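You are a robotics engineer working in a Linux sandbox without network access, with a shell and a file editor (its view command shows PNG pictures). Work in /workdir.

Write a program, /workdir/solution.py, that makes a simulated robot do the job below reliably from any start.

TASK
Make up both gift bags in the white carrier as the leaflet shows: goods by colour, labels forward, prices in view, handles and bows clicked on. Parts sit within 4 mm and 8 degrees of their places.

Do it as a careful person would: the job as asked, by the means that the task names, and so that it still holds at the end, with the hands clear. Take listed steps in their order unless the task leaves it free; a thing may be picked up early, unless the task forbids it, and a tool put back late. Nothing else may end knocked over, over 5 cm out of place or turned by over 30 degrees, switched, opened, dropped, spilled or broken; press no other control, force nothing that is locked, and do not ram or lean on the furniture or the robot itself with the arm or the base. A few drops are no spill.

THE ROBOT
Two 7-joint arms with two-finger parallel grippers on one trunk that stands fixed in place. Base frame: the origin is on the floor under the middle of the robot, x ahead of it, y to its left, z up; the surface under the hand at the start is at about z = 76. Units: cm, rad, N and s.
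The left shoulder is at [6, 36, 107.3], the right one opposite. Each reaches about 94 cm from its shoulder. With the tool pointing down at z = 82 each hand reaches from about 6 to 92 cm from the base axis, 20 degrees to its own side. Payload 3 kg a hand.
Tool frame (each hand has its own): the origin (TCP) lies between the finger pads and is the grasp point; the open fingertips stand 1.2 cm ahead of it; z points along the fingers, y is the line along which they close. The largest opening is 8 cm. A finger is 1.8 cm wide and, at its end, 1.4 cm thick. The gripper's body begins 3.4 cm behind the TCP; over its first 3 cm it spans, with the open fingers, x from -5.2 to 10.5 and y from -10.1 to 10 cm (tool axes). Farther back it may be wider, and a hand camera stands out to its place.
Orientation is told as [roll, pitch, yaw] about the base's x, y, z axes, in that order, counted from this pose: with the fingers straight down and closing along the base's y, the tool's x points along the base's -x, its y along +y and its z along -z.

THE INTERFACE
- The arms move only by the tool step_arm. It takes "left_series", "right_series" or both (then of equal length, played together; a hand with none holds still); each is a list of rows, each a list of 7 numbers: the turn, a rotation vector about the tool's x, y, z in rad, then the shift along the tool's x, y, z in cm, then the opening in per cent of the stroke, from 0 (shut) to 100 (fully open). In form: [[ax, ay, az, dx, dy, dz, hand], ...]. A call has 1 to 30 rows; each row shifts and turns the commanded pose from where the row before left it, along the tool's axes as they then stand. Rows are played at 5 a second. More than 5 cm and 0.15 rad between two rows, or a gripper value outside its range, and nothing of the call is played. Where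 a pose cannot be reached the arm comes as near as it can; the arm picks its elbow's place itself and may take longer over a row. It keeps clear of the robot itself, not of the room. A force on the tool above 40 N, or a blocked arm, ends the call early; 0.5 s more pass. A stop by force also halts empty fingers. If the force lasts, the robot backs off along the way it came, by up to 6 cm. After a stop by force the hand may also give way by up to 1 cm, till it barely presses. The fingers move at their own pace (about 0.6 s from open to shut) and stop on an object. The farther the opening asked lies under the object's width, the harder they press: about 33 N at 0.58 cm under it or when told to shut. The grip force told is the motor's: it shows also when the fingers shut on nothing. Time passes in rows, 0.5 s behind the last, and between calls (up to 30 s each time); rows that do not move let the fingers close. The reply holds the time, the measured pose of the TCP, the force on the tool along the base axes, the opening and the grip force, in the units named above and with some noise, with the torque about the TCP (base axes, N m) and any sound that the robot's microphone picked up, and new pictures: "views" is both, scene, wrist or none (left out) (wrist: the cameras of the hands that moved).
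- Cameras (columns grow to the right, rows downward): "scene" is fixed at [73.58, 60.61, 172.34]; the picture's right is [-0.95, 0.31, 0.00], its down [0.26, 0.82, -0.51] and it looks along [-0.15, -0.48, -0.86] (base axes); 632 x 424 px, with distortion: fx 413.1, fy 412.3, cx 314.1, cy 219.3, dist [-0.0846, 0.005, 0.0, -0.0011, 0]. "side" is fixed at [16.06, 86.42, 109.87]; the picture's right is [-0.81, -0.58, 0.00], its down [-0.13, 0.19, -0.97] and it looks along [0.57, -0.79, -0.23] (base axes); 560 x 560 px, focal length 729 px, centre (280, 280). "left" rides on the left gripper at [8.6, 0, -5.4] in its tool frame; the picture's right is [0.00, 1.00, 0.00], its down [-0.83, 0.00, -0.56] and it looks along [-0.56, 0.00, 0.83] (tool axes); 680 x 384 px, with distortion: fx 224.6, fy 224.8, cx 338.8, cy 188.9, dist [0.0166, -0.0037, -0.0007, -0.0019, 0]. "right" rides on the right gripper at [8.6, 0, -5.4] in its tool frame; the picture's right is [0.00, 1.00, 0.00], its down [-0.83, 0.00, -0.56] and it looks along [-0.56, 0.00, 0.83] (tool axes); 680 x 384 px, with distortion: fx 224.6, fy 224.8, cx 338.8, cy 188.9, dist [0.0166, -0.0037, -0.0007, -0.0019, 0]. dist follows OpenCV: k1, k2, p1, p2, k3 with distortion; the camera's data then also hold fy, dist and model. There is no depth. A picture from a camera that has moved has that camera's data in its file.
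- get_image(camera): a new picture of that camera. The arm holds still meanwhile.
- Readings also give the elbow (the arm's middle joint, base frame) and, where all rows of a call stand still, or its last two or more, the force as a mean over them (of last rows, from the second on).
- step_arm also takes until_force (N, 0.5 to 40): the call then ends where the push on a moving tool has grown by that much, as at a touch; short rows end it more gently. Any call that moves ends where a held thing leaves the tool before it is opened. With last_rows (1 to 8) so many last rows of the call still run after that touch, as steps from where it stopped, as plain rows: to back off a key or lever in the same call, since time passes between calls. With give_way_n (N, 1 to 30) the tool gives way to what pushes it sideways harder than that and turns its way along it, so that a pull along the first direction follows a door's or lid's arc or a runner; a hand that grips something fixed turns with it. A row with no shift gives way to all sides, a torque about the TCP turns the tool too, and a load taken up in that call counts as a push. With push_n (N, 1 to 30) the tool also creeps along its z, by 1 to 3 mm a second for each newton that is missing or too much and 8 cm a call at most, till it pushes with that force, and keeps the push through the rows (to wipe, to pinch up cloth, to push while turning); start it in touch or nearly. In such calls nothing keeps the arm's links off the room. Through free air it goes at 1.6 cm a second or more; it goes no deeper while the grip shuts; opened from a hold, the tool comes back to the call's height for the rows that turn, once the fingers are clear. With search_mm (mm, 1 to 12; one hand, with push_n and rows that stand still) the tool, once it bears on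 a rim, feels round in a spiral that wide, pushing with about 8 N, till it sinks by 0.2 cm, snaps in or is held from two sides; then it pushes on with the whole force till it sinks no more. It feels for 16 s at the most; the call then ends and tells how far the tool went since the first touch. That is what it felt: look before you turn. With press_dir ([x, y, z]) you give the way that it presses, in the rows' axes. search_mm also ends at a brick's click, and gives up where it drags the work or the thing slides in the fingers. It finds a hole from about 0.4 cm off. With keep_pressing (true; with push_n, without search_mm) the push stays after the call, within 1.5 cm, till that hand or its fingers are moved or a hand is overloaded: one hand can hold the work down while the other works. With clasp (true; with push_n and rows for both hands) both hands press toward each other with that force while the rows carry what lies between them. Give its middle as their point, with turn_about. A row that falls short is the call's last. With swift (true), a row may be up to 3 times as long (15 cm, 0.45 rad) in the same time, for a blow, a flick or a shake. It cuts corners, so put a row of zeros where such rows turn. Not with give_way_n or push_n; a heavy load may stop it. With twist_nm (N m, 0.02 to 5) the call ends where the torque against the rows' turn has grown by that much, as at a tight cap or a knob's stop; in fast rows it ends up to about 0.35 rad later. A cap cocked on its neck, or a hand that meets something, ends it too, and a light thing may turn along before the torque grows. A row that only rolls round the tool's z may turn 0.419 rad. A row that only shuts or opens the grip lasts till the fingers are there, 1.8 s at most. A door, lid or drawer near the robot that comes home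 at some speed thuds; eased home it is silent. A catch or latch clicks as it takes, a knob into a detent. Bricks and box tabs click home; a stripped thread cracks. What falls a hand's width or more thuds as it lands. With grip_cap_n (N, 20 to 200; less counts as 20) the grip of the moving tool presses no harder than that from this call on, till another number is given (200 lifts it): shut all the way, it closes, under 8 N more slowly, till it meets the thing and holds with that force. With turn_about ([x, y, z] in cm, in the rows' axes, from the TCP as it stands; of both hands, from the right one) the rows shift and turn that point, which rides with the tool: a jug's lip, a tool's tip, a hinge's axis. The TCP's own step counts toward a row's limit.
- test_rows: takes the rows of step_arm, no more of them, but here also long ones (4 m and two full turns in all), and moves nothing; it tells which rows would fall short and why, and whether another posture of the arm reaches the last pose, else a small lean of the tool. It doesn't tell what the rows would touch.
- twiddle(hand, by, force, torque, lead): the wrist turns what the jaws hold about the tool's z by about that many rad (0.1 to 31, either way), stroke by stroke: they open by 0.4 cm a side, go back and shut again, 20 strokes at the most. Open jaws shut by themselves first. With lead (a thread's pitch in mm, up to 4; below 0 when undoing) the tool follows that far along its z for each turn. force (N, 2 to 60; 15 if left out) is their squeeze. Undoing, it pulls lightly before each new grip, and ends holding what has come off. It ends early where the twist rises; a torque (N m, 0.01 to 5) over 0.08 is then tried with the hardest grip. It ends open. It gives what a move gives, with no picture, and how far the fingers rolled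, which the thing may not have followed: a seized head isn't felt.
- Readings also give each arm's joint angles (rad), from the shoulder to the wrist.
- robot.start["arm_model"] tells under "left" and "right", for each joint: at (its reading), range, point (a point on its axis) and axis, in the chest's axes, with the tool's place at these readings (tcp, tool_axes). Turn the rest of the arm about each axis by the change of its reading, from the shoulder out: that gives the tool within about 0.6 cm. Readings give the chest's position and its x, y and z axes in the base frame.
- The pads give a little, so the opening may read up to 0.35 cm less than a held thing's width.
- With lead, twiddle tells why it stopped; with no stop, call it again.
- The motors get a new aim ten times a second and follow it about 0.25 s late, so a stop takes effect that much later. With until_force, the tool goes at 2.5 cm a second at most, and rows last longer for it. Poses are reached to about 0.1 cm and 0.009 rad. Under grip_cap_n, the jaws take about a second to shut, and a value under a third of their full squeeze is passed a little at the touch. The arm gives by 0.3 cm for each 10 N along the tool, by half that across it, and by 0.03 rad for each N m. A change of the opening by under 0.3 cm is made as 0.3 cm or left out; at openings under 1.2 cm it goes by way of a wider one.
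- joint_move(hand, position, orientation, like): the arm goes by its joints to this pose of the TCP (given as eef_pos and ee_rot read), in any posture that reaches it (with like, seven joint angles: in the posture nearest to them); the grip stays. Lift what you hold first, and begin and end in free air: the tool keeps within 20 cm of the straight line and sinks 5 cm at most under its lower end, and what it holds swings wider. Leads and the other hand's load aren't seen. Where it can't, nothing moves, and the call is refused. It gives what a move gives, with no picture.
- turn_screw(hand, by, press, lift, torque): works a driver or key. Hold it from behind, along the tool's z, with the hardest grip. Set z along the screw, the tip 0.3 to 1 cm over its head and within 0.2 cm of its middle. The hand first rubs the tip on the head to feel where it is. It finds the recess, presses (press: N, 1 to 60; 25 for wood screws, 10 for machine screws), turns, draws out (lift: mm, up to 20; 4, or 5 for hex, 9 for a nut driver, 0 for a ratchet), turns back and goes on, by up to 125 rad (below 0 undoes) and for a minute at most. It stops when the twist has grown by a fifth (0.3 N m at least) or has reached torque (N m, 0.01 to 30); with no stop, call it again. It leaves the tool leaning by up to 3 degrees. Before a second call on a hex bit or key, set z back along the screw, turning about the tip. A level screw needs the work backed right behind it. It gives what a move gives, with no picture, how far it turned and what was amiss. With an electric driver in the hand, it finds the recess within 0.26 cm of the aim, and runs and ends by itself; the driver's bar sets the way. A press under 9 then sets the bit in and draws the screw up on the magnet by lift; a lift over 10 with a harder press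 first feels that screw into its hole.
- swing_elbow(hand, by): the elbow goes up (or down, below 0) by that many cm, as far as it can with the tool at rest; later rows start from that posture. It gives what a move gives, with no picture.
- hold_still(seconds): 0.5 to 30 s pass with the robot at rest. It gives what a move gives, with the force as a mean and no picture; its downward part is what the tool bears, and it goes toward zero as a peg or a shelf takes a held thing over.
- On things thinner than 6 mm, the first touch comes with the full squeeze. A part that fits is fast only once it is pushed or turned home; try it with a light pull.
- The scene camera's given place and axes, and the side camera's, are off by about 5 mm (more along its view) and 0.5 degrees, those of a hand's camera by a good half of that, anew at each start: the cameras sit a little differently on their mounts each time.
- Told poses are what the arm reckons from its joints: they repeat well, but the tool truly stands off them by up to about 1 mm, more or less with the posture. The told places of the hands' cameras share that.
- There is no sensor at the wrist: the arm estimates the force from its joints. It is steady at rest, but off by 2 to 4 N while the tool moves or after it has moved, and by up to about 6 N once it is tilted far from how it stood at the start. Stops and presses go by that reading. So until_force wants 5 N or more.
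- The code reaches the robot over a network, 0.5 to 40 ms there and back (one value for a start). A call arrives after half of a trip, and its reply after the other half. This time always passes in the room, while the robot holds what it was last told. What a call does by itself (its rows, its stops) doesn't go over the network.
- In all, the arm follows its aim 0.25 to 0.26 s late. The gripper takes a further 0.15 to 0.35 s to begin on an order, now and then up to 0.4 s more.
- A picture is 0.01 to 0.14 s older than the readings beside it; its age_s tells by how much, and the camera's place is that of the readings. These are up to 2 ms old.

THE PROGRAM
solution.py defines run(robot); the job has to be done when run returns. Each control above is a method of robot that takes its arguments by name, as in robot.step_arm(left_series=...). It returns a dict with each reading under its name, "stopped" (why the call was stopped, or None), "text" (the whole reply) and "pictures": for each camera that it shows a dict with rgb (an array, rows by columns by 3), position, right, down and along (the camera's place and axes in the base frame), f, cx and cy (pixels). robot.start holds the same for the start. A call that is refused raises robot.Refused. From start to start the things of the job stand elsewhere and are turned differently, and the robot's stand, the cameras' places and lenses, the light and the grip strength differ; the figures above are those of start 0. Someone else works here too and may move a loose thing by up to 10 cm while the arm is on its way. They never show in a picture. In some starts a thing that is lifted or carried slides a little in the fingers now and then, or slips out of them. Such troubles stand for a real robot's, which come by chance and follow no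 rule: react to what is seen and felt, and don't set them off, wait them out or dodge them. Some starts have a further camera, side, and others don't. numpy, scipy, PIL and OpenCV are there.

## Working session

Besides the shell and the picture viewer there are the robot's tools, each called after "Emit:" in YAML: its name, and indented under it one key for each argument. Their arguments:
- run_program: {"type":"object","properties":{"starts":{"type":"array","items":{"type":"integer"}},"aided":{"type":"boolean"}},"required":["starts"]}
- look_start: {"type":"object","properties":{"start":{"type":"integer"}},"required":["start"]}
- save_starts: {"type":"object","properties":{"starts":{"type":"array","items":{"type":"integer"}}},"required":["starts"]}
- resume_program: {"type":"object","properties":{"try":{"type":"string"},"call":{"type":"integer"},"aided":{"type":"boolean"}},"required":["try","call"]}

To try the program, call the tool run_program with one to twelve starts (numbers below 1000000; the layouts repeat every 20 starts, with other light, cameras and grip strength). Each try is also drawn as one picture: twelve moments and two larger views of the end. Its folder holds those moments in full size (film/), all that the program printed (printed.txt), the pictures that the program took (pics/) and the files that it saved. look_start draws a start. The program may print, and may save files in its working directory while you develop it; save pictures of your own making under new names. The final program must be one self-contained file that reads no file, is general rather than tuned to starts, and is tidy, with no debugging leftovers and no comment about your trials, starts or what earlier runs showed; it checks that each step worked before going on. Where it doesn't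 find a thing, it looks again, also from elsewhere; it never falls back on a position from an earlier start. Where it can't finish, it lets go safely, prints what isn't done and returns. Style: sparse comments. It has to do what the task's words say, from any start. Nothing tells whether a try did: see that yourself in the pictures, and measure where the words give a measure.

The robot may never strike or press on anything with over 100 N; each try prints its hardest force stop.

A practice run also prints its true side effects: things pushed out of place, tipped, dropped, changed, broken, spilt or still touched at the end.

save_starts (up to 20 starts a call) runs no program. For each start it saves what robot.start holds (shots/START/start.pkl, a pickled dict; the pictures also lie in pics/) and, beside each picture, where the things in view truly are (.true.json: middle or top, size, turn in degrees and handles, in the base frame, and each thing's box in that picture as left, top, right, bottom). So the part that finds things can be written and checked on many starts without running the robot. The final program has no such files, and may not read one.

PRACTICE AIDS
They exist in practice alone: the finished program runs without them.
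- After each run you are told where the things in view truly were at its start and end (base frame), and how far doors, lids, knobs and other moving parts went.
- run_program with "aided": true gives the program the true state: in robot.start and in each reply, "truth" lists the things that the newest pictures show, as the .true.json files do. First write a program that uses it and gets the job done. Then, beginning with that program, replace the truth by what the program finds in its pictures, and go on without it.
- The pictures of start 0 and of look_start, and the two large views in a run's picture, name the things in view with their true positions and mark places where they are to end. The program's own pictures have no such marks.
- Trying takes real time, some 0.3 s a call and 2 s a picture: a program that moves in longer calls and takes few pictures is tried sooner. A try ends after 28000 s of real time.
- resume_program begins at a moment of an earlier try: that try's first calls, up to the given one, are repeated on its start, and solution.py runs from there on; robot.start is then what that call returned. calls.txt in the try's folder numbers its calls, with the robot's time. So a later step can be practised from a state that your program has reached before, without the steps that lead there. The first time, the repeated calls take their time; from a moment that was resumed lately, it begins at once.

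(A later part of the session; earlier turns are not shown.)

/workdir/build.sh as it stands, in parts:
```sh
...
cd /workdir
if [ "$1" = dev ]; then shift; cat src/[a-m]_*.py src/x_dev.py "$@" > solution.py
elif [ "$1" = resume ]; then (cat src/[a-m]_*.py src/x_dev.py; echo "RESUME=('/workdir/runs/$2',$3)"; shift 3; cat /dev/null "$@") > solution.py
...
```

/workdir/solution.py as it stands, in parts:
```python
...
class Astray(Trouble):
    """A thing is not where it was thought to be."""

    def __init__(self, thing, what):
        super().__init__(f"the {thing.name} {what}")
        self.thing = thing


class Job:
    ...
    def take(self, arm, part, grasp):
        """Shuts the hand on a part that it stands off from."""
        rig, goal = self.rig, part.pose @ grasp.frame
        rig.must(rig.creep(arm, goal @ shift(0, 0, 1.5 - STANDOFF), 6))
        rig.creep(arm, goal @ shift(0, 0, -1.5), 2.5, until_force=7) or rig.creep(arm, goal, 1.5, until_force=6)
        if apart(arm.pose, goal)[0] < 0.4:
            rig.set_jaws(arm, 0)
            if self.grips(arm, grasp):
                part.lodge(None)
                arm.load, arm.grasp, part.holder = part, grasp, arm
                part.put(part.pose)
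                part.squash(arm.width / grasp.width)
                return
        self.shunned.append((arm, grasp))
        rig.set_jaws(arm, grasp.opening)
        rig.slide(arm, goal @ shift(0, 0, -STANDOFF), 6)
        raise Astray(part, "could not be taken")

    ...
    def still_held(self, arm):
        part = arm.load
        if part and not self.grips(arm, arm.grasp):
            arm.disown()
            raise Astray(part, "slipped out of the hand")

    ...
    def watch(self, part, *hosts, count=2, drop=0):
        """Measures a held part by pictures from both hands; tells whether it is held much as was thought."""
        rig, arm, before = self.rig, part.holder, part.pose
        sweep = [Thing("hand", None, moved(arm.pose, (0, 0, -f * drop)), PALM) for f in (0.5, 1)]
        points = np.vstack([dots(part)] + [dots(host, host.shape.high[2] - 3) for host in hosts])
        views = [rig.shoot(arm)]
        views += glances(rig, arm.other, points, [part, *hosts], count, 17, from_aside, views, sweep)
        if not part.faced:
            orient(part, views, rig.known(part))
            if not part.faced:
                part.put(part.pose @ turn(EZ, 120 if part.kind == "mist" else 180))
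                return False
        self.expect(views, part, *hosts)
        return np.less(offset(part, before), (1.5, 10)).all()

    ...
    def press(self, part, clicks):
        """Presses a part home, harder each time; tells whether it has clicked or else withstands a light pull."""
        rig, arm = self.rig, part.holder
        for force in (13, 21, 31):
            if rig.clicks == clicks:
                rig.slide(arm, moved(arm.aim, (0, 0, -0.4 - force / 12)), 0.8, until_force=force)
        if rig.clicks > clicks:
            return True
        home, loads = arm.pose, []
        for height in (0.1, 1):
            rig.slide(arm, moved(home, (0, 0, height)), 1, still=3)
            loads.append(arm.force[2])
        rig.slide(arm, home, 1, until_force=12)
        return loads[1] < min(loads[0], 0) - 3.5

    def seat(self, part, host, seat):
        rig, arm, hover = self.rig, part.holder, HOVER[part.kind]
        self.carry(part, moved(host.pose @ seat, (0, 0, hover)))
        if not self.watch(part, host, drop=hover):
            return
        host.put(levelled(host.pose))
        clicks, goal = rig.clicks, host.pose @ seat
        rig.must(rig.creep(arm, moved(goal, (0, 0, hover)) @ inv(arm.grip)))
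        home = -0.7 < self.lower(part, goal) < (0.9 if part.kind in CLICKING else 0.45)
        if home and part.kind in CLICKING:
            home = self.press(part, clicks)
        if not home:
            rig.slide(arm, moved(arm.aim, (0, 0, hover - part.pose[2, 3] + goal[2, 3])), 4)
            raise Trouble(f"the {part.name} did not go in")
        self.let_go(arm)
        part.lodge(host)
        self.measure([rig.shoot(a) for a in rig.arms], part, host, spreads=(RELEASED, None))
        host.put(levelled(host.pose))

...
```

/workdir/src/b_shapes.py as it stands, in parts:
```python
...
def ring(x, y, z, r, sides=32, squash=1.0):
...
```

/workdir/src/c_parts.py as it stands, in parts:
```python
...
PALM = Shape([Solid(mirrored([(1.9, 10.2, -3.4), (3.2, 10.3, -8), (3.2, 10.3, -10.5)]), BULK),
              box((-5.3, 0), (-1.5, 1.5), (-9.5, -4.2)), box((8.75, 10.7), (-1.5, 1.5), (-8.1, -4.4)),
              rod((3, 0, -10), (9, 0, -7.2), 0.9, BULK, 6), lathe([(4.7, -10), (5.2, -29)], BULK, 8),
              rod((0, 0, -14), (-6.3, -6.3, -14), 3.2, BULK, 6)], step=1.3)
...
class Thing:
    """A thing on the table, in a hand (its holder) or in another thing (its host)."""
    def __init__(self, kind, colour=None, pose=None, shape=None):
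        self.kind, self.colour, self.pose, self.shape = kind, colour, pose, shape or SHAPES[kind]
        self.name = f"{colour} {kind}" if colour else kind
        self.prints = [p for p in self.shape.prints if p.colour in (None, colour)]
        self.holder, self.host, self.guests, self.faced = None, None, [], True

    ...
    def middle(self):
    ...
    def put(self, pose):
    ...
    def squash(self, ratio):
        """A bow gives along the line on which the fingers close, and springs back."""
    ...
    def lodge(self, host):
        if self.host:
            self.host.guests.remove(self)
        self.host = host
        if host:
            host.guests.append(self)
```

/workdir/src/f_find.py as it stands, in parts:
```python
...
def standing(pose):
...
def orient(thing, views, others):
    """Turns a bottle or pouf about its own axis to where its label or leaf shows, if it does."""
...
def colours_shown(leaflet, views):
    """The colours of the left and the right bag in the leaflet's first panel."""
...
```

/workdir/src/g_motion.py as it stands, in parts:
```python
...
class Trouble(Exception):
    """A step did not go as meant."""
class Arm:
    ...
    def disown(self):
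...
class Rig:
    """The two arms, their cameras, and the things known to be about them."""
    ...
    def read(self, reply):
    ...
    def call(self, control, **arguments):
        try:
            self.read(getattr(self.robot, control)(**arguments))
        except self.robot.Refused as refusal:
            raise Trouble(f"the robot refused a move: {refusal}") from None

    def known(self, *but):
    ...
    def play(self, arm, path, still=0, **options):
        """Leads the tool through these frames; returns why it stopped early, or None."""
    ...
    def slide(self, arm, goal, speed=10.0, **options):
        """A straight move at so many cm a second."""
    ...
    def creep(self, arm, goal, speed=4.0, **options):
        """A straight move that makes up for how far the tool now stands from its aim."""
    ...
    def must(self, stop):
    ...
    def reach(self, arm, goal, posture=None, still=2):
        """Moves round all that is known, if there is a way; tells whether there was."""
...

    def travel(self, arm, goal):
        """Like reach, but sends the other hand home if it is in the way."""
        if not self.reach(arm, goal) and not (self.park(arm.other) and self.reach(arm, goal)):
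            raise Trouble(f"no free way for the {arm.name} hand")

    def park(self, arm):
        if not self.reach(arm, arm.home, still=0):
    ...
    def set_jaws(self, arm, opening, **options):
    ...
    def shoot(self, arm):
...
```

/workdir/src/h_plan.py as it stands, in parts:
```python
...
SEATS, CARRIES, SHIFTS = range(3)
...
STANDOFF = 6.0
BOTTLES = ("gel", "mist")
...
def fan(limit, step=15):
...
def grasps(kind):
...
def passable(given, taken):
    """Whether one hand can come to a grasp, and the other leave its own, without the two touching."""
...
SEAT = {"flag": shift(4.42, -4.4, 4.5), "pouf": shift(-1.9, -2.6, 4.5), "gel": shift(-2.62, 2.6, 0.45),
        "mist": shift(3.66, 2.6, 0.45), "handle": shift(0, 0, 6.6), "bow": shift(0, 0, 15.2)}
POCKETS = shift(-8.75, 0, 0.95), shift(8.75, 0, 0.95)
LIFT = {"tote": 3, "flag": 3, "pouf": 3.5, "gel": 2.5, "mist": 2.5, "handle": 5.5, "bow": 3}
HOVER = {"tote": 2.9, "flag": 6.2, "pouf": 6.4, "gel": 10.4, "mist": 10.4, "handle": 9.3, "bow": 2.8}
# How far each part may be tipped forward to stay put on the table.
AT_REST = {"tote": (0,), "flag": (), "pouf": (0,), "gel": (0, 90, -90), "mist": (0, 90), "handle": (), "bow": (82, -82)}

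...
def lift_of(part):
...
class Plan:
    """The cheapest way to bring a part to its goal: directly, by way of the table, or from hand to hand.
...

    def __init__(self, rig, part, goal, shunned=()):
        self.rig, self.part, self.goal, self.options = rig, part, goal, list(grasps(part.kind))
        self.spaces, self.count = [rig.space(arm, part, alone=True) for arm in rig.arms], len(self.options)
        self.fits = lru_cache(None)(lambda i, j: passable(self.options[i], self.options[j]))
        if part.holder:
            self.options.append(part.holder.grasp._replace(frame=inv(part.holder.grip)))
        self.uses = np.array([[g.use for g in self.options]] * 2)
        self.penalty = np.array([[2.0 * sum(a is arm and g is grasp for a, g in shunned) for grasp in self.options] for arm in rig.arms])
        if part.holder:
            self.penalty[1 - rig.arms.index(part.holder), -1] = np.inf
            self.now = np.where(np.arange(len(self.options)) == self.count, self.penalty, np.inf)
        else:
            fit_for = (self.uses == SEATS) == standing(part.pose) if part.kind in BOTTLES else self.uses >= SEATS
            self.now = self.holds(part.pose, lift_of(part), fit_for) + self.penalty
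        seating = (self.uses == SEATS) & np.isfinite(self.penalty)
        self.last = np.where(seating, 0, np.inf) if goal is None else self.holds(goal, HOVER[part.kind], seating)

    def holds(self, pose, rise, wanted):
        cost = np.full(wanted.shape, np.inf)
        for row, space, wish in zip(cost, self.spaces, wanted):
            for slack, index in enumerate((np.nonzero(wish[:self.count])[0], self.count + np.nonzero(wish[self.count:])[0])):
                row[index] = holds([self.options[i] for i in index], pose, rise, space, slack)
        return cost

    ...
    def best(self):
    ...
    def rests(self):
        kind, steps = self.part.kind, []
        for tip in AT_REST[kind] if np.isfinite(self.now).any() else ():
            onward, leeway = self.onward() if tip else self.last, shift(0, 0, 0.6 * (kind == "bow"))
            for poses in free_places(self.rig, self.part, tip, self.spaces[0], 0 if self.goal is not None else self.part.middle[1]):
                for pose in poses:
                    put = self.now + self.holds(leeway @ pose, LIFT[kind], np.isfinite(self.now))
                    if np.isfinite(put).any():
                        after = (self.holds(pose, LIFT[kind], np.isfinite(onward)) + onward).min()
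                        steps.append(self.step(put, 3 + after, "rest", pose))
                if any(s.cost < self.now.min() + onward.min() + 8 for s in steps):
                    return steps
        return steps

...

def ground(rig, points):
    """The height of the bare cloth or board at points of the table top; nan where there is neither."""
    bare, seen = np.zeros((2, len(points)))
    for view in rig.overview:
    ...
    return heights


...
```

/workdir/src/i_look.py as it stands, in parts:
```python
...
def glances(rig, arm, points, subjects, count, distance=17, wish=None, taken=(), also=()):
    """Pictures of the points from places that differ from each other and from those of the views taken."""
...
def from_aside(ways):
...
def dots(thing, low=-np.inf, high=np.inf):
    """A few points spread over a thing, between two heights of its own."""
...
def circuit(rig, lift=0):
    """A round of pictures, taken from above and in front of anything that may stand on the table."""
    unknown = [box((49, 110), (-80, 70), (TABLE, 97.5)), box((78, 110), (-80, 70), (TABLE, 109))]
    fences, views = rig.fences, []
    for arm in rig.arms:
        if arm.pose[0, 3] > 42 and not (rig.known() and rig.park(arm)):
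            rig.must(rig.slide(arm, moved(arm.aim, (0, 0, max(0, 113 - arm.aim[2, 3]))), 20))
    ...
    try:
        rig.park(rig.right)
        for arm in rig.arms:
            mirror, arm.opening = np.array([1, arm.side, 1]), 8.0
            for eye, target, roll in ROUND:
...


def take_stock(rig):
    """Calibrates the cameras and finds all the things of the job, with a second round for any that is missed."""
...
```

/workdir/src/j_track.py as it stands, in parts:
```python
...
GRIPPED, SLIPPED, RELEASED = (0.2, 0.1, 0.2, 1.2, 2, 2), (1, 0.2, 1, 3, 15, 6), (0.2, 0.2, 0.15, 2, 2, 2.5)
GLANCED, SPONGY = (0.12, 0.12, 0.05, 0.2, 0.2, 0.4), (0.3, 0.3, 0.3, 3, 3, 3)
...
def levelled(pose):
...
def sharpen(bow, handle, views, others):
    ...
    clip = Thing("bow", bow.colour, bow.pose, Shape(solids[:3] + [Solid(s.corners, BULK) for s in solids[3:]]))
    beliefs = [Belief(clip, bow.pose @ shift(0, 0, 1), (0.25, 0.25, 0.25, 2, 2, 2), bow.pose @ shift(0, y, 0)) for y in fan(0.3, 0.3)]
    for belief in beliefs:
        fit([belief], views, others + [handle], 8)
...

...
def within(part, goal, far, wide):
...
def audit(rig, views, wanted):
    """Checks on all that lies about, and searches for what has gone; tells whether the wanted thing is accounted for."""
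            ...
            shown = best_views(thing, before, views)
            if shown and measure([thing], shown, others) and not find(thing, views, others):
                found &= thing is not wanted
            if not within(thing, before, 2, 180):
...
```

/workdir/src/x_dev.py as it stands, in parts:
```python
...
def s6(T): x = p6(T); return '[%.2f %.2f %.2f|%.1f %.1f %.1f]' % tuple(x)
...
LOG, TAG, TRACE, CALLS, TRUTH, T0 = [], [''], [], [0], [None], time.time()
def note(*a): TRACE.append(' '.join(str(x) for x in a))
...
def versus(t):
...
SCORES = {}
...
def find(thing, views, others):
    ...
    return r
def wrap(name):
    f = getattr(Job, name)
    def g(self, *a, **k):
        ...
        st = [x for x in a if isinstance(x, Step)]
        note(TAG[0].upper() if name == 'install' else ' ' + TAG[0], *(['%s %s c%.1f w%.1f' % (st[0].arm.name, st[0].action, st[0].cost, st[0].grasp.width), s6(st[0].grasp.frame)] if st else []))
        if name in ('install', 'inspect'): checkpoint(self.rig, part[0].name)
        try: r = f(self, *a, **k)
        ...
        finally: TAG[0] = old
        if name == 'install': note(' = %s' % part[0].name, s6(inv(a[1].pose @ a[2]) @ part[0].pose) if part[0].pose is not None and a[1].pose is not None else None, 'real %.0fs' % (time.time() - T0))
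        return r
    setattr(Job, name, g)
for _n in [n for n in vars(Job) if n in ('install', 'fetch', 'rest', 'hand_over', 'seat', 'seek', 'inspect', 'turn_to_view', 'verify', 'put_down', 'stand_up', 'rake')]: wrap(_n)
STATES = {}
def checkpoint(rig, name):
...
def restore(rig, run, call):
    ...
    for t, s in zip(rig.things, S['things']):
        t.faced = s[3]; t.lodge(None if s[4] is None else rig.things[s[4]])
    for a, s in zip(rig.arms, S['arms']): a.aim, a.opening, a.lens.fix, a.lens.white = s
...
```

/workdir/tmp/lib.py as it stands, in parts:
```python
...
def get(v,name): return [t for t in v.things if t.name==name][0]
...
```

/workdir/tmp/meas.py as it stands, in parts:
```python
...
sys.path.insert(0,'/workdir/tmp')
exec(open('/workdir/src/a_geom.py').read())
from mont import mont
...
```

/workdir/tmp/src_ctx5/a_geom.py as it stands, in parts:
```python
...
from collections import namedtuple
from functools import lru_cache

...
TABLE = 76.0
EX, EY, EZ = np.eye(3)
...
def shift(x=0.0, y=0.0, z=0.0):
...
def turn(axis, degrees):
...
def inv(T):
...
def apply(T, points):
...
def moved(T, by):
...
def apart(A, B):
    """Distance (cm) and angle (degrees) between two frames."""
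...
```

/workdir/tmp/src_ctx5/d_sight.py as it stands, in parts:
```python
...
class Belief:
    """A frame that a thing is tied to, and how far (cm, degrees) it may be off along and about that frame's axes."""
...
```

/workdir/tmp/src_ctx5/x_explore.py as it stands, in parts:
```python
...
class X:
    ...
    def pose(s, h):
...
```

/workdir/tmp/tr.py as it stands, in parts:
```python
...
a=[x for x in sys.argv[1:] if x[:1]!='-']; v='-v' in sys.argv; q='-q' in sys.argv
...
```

```bash
cd /workdir && cat > src/k_work.py <<'EOF'


# ---------------------------------------------------------------- handling the parts

# How high above its seat a part meets the rim that it has to pass, and the sidesteps to try if it sticks.
ENTRY = {"tote": 1.45, "flag": 2.5, "pouf": 2.5, "gel": 9.05, "mist": 9.05, "handle": 2.55, "bow": 1.2}
NUDGES = ((0, 0), (0, 0.17), (0, -0.17), (0.17, 0), (-0.17, 0))
CLICKING = ("handle", "bow")
SETBACKS = 3


class Astray(Trouble):
    """A thing is not where it was thought to be."""

    def __init__(self, thing, what):
        super().__init__(f"the {thing.name} {what}")
        self.thing = thing


def grips(arm, grasp):
    least = 0.3 if grasp.use == SHIFTS else 0.45 * grasp.width - 0.03
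    return least < arm.width < grasp.width + 0.8


class Job:
    def __init__(self, rig):
        self.rig, self.shunned, self.redone, self.doubted = rig, [], [], None

    def measure(self, views, *things, spreads=None):
        return measure(things, views, self.rig.known(*things), spreads)

    def expect(self, views, *things, spreads=None):
        """Measures things that must be there. One that has just been looked into is trusted for once."""
        doubted, self.doubted = self.doubted, None
        for thing in self.measure(views, *things, spreads=spreads):
            if thing is not doubted:
                self.doubted = thing
                raise Astray(thing, "is not where it was")

    def look(self, thing, points, count, distance, views=()):
        """More pictures of a thing, by the nearer free hand if it can take them."""
        rig, found = self.rig, []
        for arm in sorted(rig.arms, key=lambda arm: -arm.side * thing.middle[1]):
            if len(found) < max(2, count - 1) and not arm.load:
                if not arm.other.load:
                    rig.park(arm.other)
                found += glances(rig, arm, points, [thing], count - len(found), distance, from_above, [*views, *found])
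        return [*views, *found]

    def seek(self, thing):
        """Looks for a thing round where it was last; if it has gone from there, all over the table."""
        rig, line = self.rig, [thing]
        if thing.pose is None:
            found = find(thing, circuit(rig, 2), rig.known())
        else:
            while line[0].host:
                line.insert(0, line[0].host)
            before, views = line[0].pose, self.look(line[0], ring(*thing.middle[:2], TABLE + 4, 7, 12), 5, 26)
            found = not any(self.measure(views, t) for t in line) and within(line[0], before, 1.5, 180)
            found = found or audit(rig, views + circuit(rig), thing)
        if not found:
            thing.lodge(None)
            thing.pose = None
            raise Trouble(f"the {thing.name} was not found")

    def inspect(self, part):
        """Finds a part's pose anew from close by, for those that can lie in ways that look alike from afar."""
        before, views = part.pose, self.look(part, dots(part), 5, 2.4 * part.shape.radius)
        if not find(part, views, self.rig.known(part)) or not within(part, before, 4, 181):
            part.put(before)
            self.expect(views, part)

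    def take(self, arm, part, grasp):
        """Shuts the hand on a part that it stands off from."""
        rig, goal = self.rig, part.pose @ grasp.frame
        legs = ((STANDOFF - 1.5, 6, None), (1.5, 2.5, 7), (0, 1.5, 6))
        any(rig.creep(arm, goal @ shift(0, 0, -away), speed, until_force=force) for away, speed, force in legs)
        if apart(arm.pose, goal)[0] < 0.4:
            rig.set_jaws(arm, 0)
            if grips(arm, grasp):
                part.lodge(None)
                arm.load, arm.grasp, part.holder = part, grasp, arm
                part.put(part.pose)
                part.squash(arm.width / grasp.width)
                return
        self.shunned.append((arm, grasp))
        rig.set_jaws(arm, grasp.opening)
        rig.slide(arm, goal @ shift(0, 0, -STANDOFF), 6)
        raise Astray(part, "could not be taken")

    def let_go(self, arm):
        arm.disown()
        self.rig.set_jaws(arm, arm.grasp.opening)
        self.rig.slide(arm, arm.aim @ shift(0, 0, -STANDOFF), 6)

    def still_held(self, arm):
        part = arm.load
        if part and not grips(arm, arm.grasp):
            arm.disown()
            raise Astray(part, "slipped out of the hand")

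    def stand_off(self, arm, part, grasp):
        arm.opening = grasp.opening
        if not self.rig.reach(arm, part.pose @ grasp.frame @ shift(0, 0, -STANDOFF)):
            self.shunned.append((arm, grasp))
            raise Trouble(f"no free way for the {arm.name} hand")

    def fetch(self, part, step):
        rig, arm, lift, before = self.rig, step.arm, lift_of(part), part.pose
        rig.park(arm.other)
        self.stand_off(arm, part, step.grasp)
        self.expect([rig.shoot(arm)], part, spreads=[GLANCED])
        if not within(part, before, 0.7, 8):
            raise Astray(part, "has moved")
        self.take(arm, part, step.grasp)
        rig.must(rig.slide(arm, moved(arm.aim, (0, 0, lift)), 5))
        self.still_held(arm)

    def carry(self, part, pose):
        arm = part.holder
        self.rig.park(arm.other)
        self.rig.must(not self.rig.reach(arm, pose @ inv(arm.grip)) and f"no free way for the {part.name}")
        self.still_held(arm)

    def watch(self, part, host=None, drop=0):
        """Measures a held part by pictures from both hands; tells whether it is held much as was thought."""
        rig, arm, before = self.rig, part.holder, part.pose
        things, count, wish = [part, host] if host else [part], 2, from_aside
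        points = np.vstack([dots(part)] + [dots(t, t.shape.high[2] - 3) for t in things[1:]])
        subjects, aiming = things, host and part.kind == "bow"
        if aiming:
            points, subjects, count = apply(part.pose, ring(0, 0, 0.6, 1.2, 16)), [host], 3
            wish = lambda ways: 2 * from_aside(ways) + 1.5 * (ways @ host.pose[:3, 1]) ** 2
        elif part.kind in BOTTLES:
            wish = lambda ways: from_aside(ways) + 1.2 * ways @ part.pose[:3, 1]
        sweep = [Thing("hand", None, moved(arm.pose, (0, 0, -f * drop)), PALM) for f in (0.5, 1)]
        views = [rig.shoot(arm)]
        views += glances(rig, arm.other, points, subjects, count, 17, wish, views, sweep)
        self.still_held(arm)
        if not part.faced:
            self.measure(views, part)
            orient(part, views, rig.known(part))
        self.expect(views, *things)
        if aiming:
            sharpen(part, host, views, rig.known(*things))
        return within(part, before, 1.5, 10)

    def rest(self, part, pose, careful=True):
        rig, arm, lift = self.rig, part.holder, LIFT[part.kind]
        self.carry(part, moved(pose, (0, 0, lift)))
        careful = careful and standing(pose)
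        if careful and not self.watch(part, drop=lift):
            return
        any(rig.creep(arm, moved(pose, (0, 0, height)) @ inv(arm.grip), speed, until_force=6)
            for height, speed in ((lift - 0.5, 2.5), (1, 2.5), (-1, 1)))
        self.let_go(arm)
        part.put(moved(pose, (part.pose - pose)[:3, 3] * (1, 1, 0)))
        if careful:
            self.expect([rig.shoot(a) for a in rig.arms], part)

    def hand_over(self, part, step):
        rig, giver, taker = self.rig, part.holder, part.holder.other
        self.carry(part, step.pose)
        if self.watch(part) and passable(giver.grasp._replace(frame=inv(giver.grip)), step.taken):
            self.stand_off(taker, part, step.taken)
            self.still_held(giver)
            self.expect([rig.shoot(a) for a in rig.arms], part)
            self.take(taker, part, step.taken)
            self.let_go(giver)
            self.still_held(taker)

    def lower(self, part, goal):
        """Lets a part down over the goal till it touches; returns how high above the goal that is."""
        rig, arm, entry = self.rig, part.holder, ENTRY[part.kind]
        height = lambda: part.pose[2, 3] - goal[2, 3]
        for level, speed in ((height(), 2.5), (entry + 1.2, 2.5), (entry + 0.3, 1.5), (entry - 0.8, 1), (0.7, 2.5), (-1, 1)):
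            if level < height() + 0.3 and rig.creep(arm, moved(goal, (0, 0, level)) @ inv(arm.grip), speed, until_force=6):
                break
        self.still_held(arm)
        return height()

    def press(self, part, clicks):
        """Presses a part home, harder each time; tells whether it has clicked or else withstands a light pull."""
        rig, arm = self.rig, part.holder
        for force in (13, 21, 31):
            if rig.clicks == clicks:
                rig.slide(arm, moved(arm.aim, (0, 0, -0.4 - force / 12)), 0.8, until_force=force)
        if rig.clicks > clicks:
            return True
        home, loads = arm.pose, []
        for height in (0.1, 1):
            rig.slide(arm, moved(home, (0, 0, height)), 1, still=3)
            loads.append(arm.force[2])
        rig.slide(arm, home, 1, until_force=12)
        return loads[1] < min(loads[0], 0) - 3.5

    def insert(self, part, goal):
        """Lets a lined-up part down into its seat, and presses it home if it is to click; tells whether it went."""
        rig, arm, clicking, clicks = self.rig, part.holder, part.kind in CLICKING, self.rig.clicks
        for nudge in NUDGES:
            height = self.lower(part, goal @ shift(*nudge))
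            if height < 0.45 + 0.2 * clicking or rig.clicks > clicks:
                return rig.clicks > clicks or height > -0.7 and (not clicking or self.press(part, clicks))
            rig.must(rig.slide(arm, moved(arm.aim, (0, 0, 0.8)), 2.5))
        return False

    def seat(self, part, host, seat):
        rig, arm, hover, before = self.rig, part.holder, HOVER[part.kind], host.pose
        self.carry(part, moved(host.pose @ seat, (0, 0, hover)))
        steady = self.watch(part, host, hover)
        host.put(levelled(host.pose))
        if not within(host, before, 0.7, 5):
            host.put(before)
            raise Astray(host, "has moved")
        if steady and not part.faced:
            part.put(part.pose @ turn(EZ, 120 if part.kind == "mist" else 180))
        elif steady:
            goal = host.pose @ seat
            rig.must(rig.creep(arm, moved(goal, (0, 0, hover)) @ inv(arm.grip)))
            try:
                if not self.insert(part, goal):
                    rig.slide(arm, moved(arm.aim, (0, 0, hover - part.pose[2, 3] + goal[2, 3])), 4)
                    raise Trouble(f"the {part.name} did not go in")
            except Astray:
                print(f"the {part.name} slipped out over its seat")
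                part.put(goal)
                rig.set_jaws(arm, arm.grasp.opening)
                rig.slide(arm, arm.aim @ shift(0, 0, -STANDOFF), 6)
                self.verify(part, host, seat, False)
            else:
                self.let_go(arm)
                self.verify(part, host, seat, part.kind in CLICKING)

    def verify(self, part, host, seat, fast):
        """Looks whether a part sits as it should. If it isn't fast, and sits askew, it is to be set anew."""
        part.lodge(host)
        views, left, stood = [self.rig.shoot(a) for a in self.rig.arms], part.pose, host.pose
        for closer in (False, True):
            if closer:
                host.put(stood)
                part.put(left)
                views = self.look(part, dots(part, part.shape.middle[2]), 3, 17, views)
            lost = part in self.measure(views, part, host, spreads=(RELEASED, None))
            host.put(levelled(host.pose))
            part.placed = fast or not lost and within(part, host.pose @ seat, 0.35, 6)
            if part.placed:
                return
        part.placed = part in self.redone and not lost
        self.redone.append(part)
        if lost:
            raise Astray(part, "is not in its seat")

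    def advance(self, part, host, seat):
        """Plans a part's way anew, and does the first step of it."""
        if not part.holder and not part.host and (part.kind == "bow" or not part.faced or not standing(part.pose)):
            self.inspect(part)
        step = plan(self.rig, part, host and host.pose @ seat, self.shunned)
        if step is None:
            raise Astray(part, "cannot be handled as it is")
        if not part.holder:
            self.fetch(part, step)
        elif step.action == "rest":
            self.rest(part, step.pose)
        elif step.action == "pass":
            self.hand_over(part, step)
        else:
            self.seat(part, host, seat)

    def install(self, part, host=None, seat=None):
        """Works a part into its seat or, with no host, onto its foot."""
        self.shunned, astray, setbacks = [], part if part.pose is None else None, 0
        for _ in range(25):
            try:
                if part.holder and setbacks:
                    self.rig.play(part.holder, [], 3)
                    self.still_held(part.holder)
                if astray and not astray.holder:
                    self.seek(astray)
                astray = None
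                if part.placed if host else not part.holder and standing(part.pose):
                    return
                self.advance(part, host, seat)
            except Trouble as trouble:
                print(trouble)
                astray, setbacks = getattr(trouble, "thing", None), setbacks + 1
                if part.pose is None or host and host.pose is None or setbacks > SETBACKS:
                    break
        if part.holder:
            self.put_down(part)

    def put_down(self, part):
        """Frees the hand: at a bare place if there is a way to one, else on whatever lies below."""
        rig, arm = self.rig, part.holder
        with suppress(Trouble):
            step = plan(rig, part, None)
            if step:
                self.rest(part, step.pose, careful=False)
        if arm.load:
            rig.slide(arm, moved(arm.aim, (0, 0, TABLE - dots(part)[:, 2].min() - 1)), 2.5, until_force=6)
            self.let_go(arm)
EOF
cat > src/m_main.py <<'EOF'


# ---------------------------------------------------------------- the job

Task = namedtuple("Task", "stage parts host seat")


def tasks(rig, named):
    """What the leaflet shows, in its order: for each seat the parts that will do, and the thing that it is in."""
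    left, right = colours_shown(named["leaflet"], rig.overview)
    found = [Task(1, [named[f"{colour} tote"]], named["carrier"], pocket)
             for colour, pocket in ((right, POCKETS[1]), (left, POCKETS[0]))]
    order = [(2, kind, colour) for colour in (right, left) for kind in ("flag", "pouf")]
    order += [(stage, kind, colour) for stage, kind in ((3, "gel"), (3, "mist"), (4, "handle"), (5, "bow"))
              for colour in (left, right)]
    for stage, kind, colour in order:
        parts = [t for t in rig.things if t.kind == kind and t.colour in (None, colour)]
        found.append(Task(stage, parts, named[f"{colour} {'handle' if kind == 'bow' else 'tote'}"], SEAT[kind]))
    return found


def is_done(task):
    return any(part.host is task.host and part.placed for part in task.parts)


def is_ready(task):
    return task.host.pose is not None and (task.host.placed or task.stage == 1)


def handiest(rig, task):
    def cost(part):
        step = part.pose is not None and plan(rig, part, task.host.pose @ task.seat)
        return step.cost if step else np.inf
    free = [part for part in task.parts if part.host is task.host] or [part for part in task.parts if not part.placed]
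    return min(free, key=cost) if len(free) > 1 else free[0]


def work(rig, todo):
    job, tries = Job(rig), np.zeros(len(todo))
    # A lying bottle is stood up first, while the bags are not yet in the way.
    for bottle in rig.known():
        if bottle.kind in BOTTLES and not standing(bottle.pose):
            job.install(bottle)
    while True:
        due = [i for i, task in enumerate(todo) if tries[i] < 2 and is_ready(task) and not is_done(task)]
        if not due:
            return
        i = min(due, key=lambda i: (todo[i].stage, tries[i]))
        tries[i] += 1
        job.install(handiest(rig, todo[i]), todo[i].host, todo[i].seat)


def run(robot):
    rig, todo = Rig(robot), []
    try:
        take_stock(rig)
        named = {t.name: t for t in rig.things}
        rig.must(named["leaflet"].pose is None and "the leaflet was not found")
        todo = tasks(rig, named)
        work(rig, todo)
    except Trouble as trouble:
        print(trouble)
    for arm in rig.arms:
        with suppress(Trouble):
            rig.park(arm)
    undone = [f"{task.parts[0].name} onto {task.host.name}" for task in todo if not is_done(task)]
    print("Both bags are made up." if todo and not undone else "Not done: " + (", ".join(undone) or "both bags"))
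EOF
python - <<'EOF'
import re
def sub(f,a,b,n=1):
    s=open(f).read(); assert a in s,(f,a); open(f,'w').write(s.replace(a,b,n))
sub('src/a_geom.py','from functools import lru_cache','from contextlib import suppress\nfrom functools import lru_cache')
sub('src/c_parts.py','self.holder, self.host, self.guests, self.faced = None, None, [], True','self.holder, self.host, self.guests, self.faced, self.placed = None, None, [], True, False')
sub('src/c_parts.py','''        self.host = host
''','''        self.host, self.placed = host, False
''')
# motion
sub('src/g_motion.py','''    def travel(self, arm, goal):
        """Like reach, but sends the other hand home if it is in the way."""
        if not self.reach(arm, goal) and not (self.park(arm.other) and self.reach(arm, goal)):
            raise Trouble(f"no free way for the {arm.name} hand")

''','')
sub('src/g_motion.py','''            self.read(getattr(self.robot, control)(**arguments))''','''            self.read(getattr(self.robot, control)(**{k: v for k, v in arguments.items() if v is not None}))''')
# plan
sub('src/h_plan.py','''    def __init__(self, rig, part, goal, shunned=()):
        self.rig, self.part, self.goal, self.options = rig, part, goal, list(grasps(part.kind))''','''    def __init__(self, rig, part, goal, shunned, slack):
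        self.rig, self.part, self.goal, self.slack, self.options = rig, part, goal, slack, list(grasps(part.kind))''')
sub('src/h_plan.py','''            for slack, index in enumerate((np.nonzero(wish[:self.count])[0], self.count + np.nonzero(wish[self.count:])[0])):
''','''            index = np.nonzero(wish)[0]
            for slack, index in ((self.slack, index[index < self.count]), (1, index[index >= self.count])):
''')
sub('src/h_plan.py','''        kind, steps = self.part.kind, []
        for tip in AT_REST[kind] if np.isfinite(self.now).any() else ():''','''        kind, steps = self.part.kind, []
        for tip in AT_REST.get(kind, (0,) * (self.goal is None)) if np.isfinite(self.now).any() else ():''')
sub('src/h_plan.py','''AT_REST = {"tote": (0,), "flag": (), "pouf": (0,), "gel": (0, 90, -90), "mist": (0, 90), "handle": (), "bow": (82, -82)}''','''AT_REST = {"tote": (0,), "pouf": (0,), "gel": (0, 90, -90), "mist": (0, 90), "bow": (82, -82)}''')
sub('src/h_plan.py','''def ground(rig, points):''','''def plan(rig, part, goal, shunned=()):
    """The next step for a part, with less and less room to spare if there is no other way; or None."""
    return next(filter(None, (Plan(rig, part, goal, shunned, slack).best() for slack in (0, 0.6, 1))), None)


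def ground(rig, points):''')
# look
sub('src/i_look.py','''    fences, views = rig.fences, []
    for arm in rig.arms:
        if arm.pose''','''    fences, views, arms = rig.fences, [], [arm for arm in rig.arms if not arm.load]
    for arm in arms:
        if arm.pose''')
sub('src/i_look.py','''        rig.park(rig.right)
        for arm in rig.arms:
''','''        rig.park(arms[-1])
        for arm in arms:
''')
# track
sub('src/j_track.py','''    beliefs = [Belief(clip, bow.pose @ shift(0, 0, 1), (0.25, 0.25, 0.25, 2, 2, 2), bow.pose @ shift(0, y, 0)) for y in fan(0.3, 0.3)]
''','''    beliefs = [Belief(clip, bow.pose @ shift(0, 0, 1), (0.25, 0.25, 0.25, 0.7, 0.7, 0.7), bow.pose @ shift(0, y, 0))
               for y in (0, -0.3, 0.3)]
''')
sub('src/j_track.py','''            if shown and measure([thing], shown, others) and not find(thing, views, others):
                found &= thing is not wanted''','''            if (measure([thing], shown, others) if shown else thing is wanted) and not find(thing, views, others):
                found &= thing is not wanted''')
# dev
sub('src/x_dev.py',"if part[0].pose is not None and a[1].pose is not None else None","if part[0].pose is not None and len(a) > 1 and a[1].pose is not None else None, part[0].placed")
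sub('src/x_dev.py',"        if name in ('install', 'inspect'): checkpoint(self.rig, part[0].name)","        if name == 'install': checkpoint(self.rig, part[0].name)")
sub('src/x_dev.py',"        if name == 'install': note(' = %s'","        if name == 'lower': note('   height %.2f' % r)\n        if name == 'install': note(' = %s'")
sub('src/x_dev.py',"'turn_to_view', 'verify', 'put_down', 'stand_up', 'rake')","'verify', 'put_down', 'lower')")
sub('src/x_dev.py',"        note(TAG[0].upper() if name == 'install' else ' ' + TAG[0], ","        if name != 'lower': note(TAG[0].upper() if name == 'install' else ' ' + TAG[0], ")
sub('src/x_dev.py',"t.lodge(None if s[4] is None else rig.things[s[4]])","t.lodge(None if s[4] is None else rig.things[s[4]]); t.placed = s[4] is not None")
sub('src/x_dev.py',"def wrap(name):","""_sharpen = sharpen
def sharpen(bow, handle, views, others):
    SCORES.clear(); T = bow.pose; _sharpen(bow, handle, views, others)
    note('    fit clip', ['%.2f' % b.score for S in SCORES.values() for b in S], 'd', s6(inv(T) @ bow.pose), versus(bow))
_plan = plan
def plan(*a):
    t = time.time(); r = _plan(*a)
    if time.time() - t > 8: note('   plan took %.0fs' % (time.time() - t))
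    return r
def wrap(name):""")
EOF
grep -n "Plan(" tmp/*.py | head; ./build.sh dev; cat tmp/plan.py; python tmp/tr.py 17 40 'PURPLE BOW' -v | tail -42 | cut -c1-220
```

```text
tmp/d4.py:4:st=Plan(rig,p,get(V[k],'purple handle').pose@SEAT['bow']).best(); print(st.cost,p6(st.taken.frame),p6(st.pose),p6(p.pose))
tmp/plan.py:17:        st=Plan(rig,p,goal).best()
2290 solution.py
exec(open('tmp/lib.py').read())
RUN={int(r.split('start')[1])%20:r for r in glob.glob('runs/00[789]*')}
def world(s):
    rig=Rig(type('R',(),{'start':pickle.load(open(f'shots/{s}/start.pkl','rb'))})); rig.overview=load(RUN[s])[:16]
    D=[Thing(*t[:3]) for t in pickle.load(open(f'tmp/det{s}.pkl','rb'))]; T=[Thing(*t) for t in pickle.load(open(f'tmp/true{s}.pkl','rb'))]
    rig.things=T+[t for t in D if t.kind in('leaflet','tray','board')]; survey_table(rig)
    for t in T:
        if t.kind=='flag': t.pose=upright(*t.pose[:3,3],heading(t.pose[:3,0]))
        if t.kind=='bow' or t.kind=='mist' and not standing(t.pose):
            t.pose=[d for d in D if d.name==t.name][0].pose
            if t.kind=='mist': t.pose=t.pose@turn(EZ,heading(t.pose[2,:2])-90)
    for f,c in zip(sorted([t for t in T if t.kind=='flag'],key=lambda t:t.pose[0,3]),('orange','purple')): f.name=c+' flag'
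    return rig,{t.name:t for t in rig.things}
def simulate(rig,p,goal):
    txt=''
    for _ in range(8):
        st=Plan(rig,p,goal).best()
        if st is None: txt+='!!NONE'; break
        if not p.holder: txt+='%s(%.1f w%.1f%s)'%(st.arm.name[0].upper(),st.cost,st.grasp.width,'~'*(st.grasp.use==SHIFTS)); a,g=st.arm,st.grasp
        elif st.action=='seat': break
        elif st.action=='rest':
            p.holder.load=None; p.holder=None; p.pose=st.pose; txt+='_%d,%d%s_'%(*p.middle[:2],'' if standing(p.pose) else 'ly')
            if goal is None and standing(p.pose): break
            continue
        else: p.holder.load=None; a,g=p.holder.other,st.taken; p.pose=st.pose; txt+='>'+a.name[0].upper()+'%.0f'%np.degrees(np.arccos(-g.frame[2,2]))
        p.holder=a; a.load=p; a.grasp=g; a.grip=inv(g.frame)
    if p.holder: p.holder.load=None; p.holder=None
    return txt
if __name__=='__main__':
  for s in map(int,sys.argv[2:]):
    rig,by=world(s); out=[]; t0=time.time()
    for p in rig.things:
        if p.kind=='mist' and not standing(p.pose) and (sys.argv[1]=='all' or 'mist' in sys.argv[1]): out.append('early '+simulate(rig,p,None))
    for k in ('tote','flag','pouf','gel','mist','handle','bow'):
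        for c in (('orange','purple') if k in('tote','flag','pouf') else COLOURS):
            p=by[c+' '+k]; goal=by['carrier'].pose@POCKETS[COLOURS.index(c)] if k=='tote' else by[c+(' handle' if k=='bow' else ' tote')].pose@SEAT[k]
            if sys.argv[1]=='all' or k in sys.argv[1]: out.append(c[0]+'.'+k[:2]+' '+simulate(rig,p,goal))
            p.pose=goal
    print(s,'%.0fs e%d'%(time.time()-t0,rig.brink),' '.join(o for o in out),flush=True)
    fit [109, 110, 111] purple handle s0.76/0.77/0.76 n421 d [-0.02 0.03 -0.05|0.1 0.4 0.1] err [-0.03 0.12 -0.07] yaw 0.1 t0.4/0 
   !! seat Astray the purple bow is not where it was
 purple bow seat
  #415 921.8 r 27 [40.06 -43.83 112.32] F [1.6 -1.4 0.8] w 8.0 
  #416 923.9 r joint_move {'hand': 'right'} [39.99 -44.02 111.94] F [0.6 -1.6 1.5] w 8.0 
  #417 924.8 l 2 [71.97 9.11 106.49] F [0.5 -1.3 -0.1] w 3.26 
  #418 view 112 l
  #419 929.4 r 19 [71.67 2.95 109.06] F [-2.1 -0.9 0.5] w 8.0 
  #420 view 113 r
  #421 936.2 r 30 [56.43 9.04 99.66] F [-2.2 -8.5 1.7] w 8.0 
  #422 937.5 r 4 [61.43 8.59 97. ] F [0.5 -8.2 0.1] w 8.0 
  #423 view 114 r
    fit [112, 113, 114] purple bow s0.44/0.44/0.26/0.44 n163 d [0.30 -0.01 -0.26|-1.0 -0.0 -0.9] err [-0.3 0.12 0.08] yaw 3.3 t1.0/3 
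    fit [112, 113, 114] purple handle s0.77/0.77/0.77 n418 d [-0.05 0.01 0.03|0.3 0.1 0.1] err [-0.02 0.17 -0.05] yaw 0.2 t0.4/0 
  #424 939.4 l 2 [72.17 9.46 106.82] F [-1.3 0.1 -0.6] w 3.25 
  #425 940.4 l 2 {uf6} [72.11 9.44 106.4 ] F [-1.6 0.1 -0.2] w 3.25 
  #426 941.7 l 4 {uf6} [72.22 9.41 105.51] F [-1.4 0.5 0.1] w 3.25 
  #427 943.2 l 7 {uf6} [72.24 9.41 105.3 ] F [-1.1 0. 1.4] w 3.25 TOUCH r5
  #428 944.4 l 3 [72.23 9.39 106.78] F [-0.1 0.7 -1.5] w 3.25 
   !! seat Trouble the purple bow did not go in
 purple bow seat
  #429 950.6 r 28 [40.04 -43.98 111.85] F [-1. -0.9 1.3] w 8.0 
  #430 951.6 l 2 [72.17 9.46 106.77] F [-0.1 -1.3 0.4] w 3.23 
  #431 view 115 l
  #432 956.1 r 19 [71.8 3.01 108.98] F [0.1 -0.4 2. ] w 8.0 
  #433 view 116 r
  #434 962.9 r 30 [56.58 8.98 99.66] F [-1.8 -7.2 1.1] w 8.0 
  #435 964.3 r 4 [61.57 8.66 97.01] F [0. -8.4 0.6] w 8.0 
  #436 view 117 r
    fit [115, 116, 117] purple bow s0.45/0.45/0.23/0.45 n169 d [0.10 0.01 -0.01|1.3 0.9 -0.2] err [-0.28 -0.03 -0.01] yaw 3.7 t1.8/3 
    fit [115, 116, 117] purple handle s0.80/0.77/0.80 n455 d [0.05 -0.06 -0.03|-0.0 -0.0 -0.2] err [-0.04 0.08 -0.08] yaw -0.0 t0.0/0 
  #437 966.2 l 2 [72.16 9.43 106.78] F [-0.2 1.4 -0.4] w 3.22 
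  #438 967.1 l 2 {uf6} [72.1 9.51 106.39] F [0.4 0. 0.6] w 3.22 
  #439 968.7 l 5 {uf6} [72.14 9.54 105.45] F [-0.4 0.4 -0.4] w 3.22 
  #440 970.2 l 7 {uf6} [72.11 9.57 105.27] F [-1.1 1.8 -0.5] w 3.22 TOUCH r5
  #441 971.3 l 3 [72.09 9.54 106.75] F [-0.7 1.3 -2.1] w 3.22 
   !! seat Trouble the purple bow did not go in
 = purple bow [-0.04 -0.02 2.78|0.3 -0.1 0.1] real 1232s
  #442 975.3 l 17 [39.74 43.75 112.07] F [-0.7 -1.5 0.2] w 3.22 
  #443 981.3 r 27 [40.07 -43.99 111.97] F [-0.3 0.1 -0.3] w 8.0 
  #444 983.4 r joint_move {'hand': 'right'} [40.01 -44.04 111.96] F [-2.6 -1.5 1.1] w 8.0 
```

```bash
cd /workdir && export OMP_NUM_THREADS=1 OPENBLAS_NUM_THREADS=1 && sed -i 's/st=Plan(rig,p,goal).best()/st=plan(rig,p,goal)/' tmp/plan.py
(python tmp/plan.py bow 5 & python tmp/plan.py mist 11 19; wait)
```

```text
11 10s e55 early !!NONE p.mi !!NONE o.mi R(0.6 w3.1)
5 16s e50 p.bo R(7.4 w1.8)>L60 o.bo R(14.4 w5.3~)_56,0ly_L(5.4 w1.8)>R0
19 6s e50 early L(9.3 w4.5)_54,2_ p.mi L(0.7 w3.1) o.mi R(0.6 w3.1)
```

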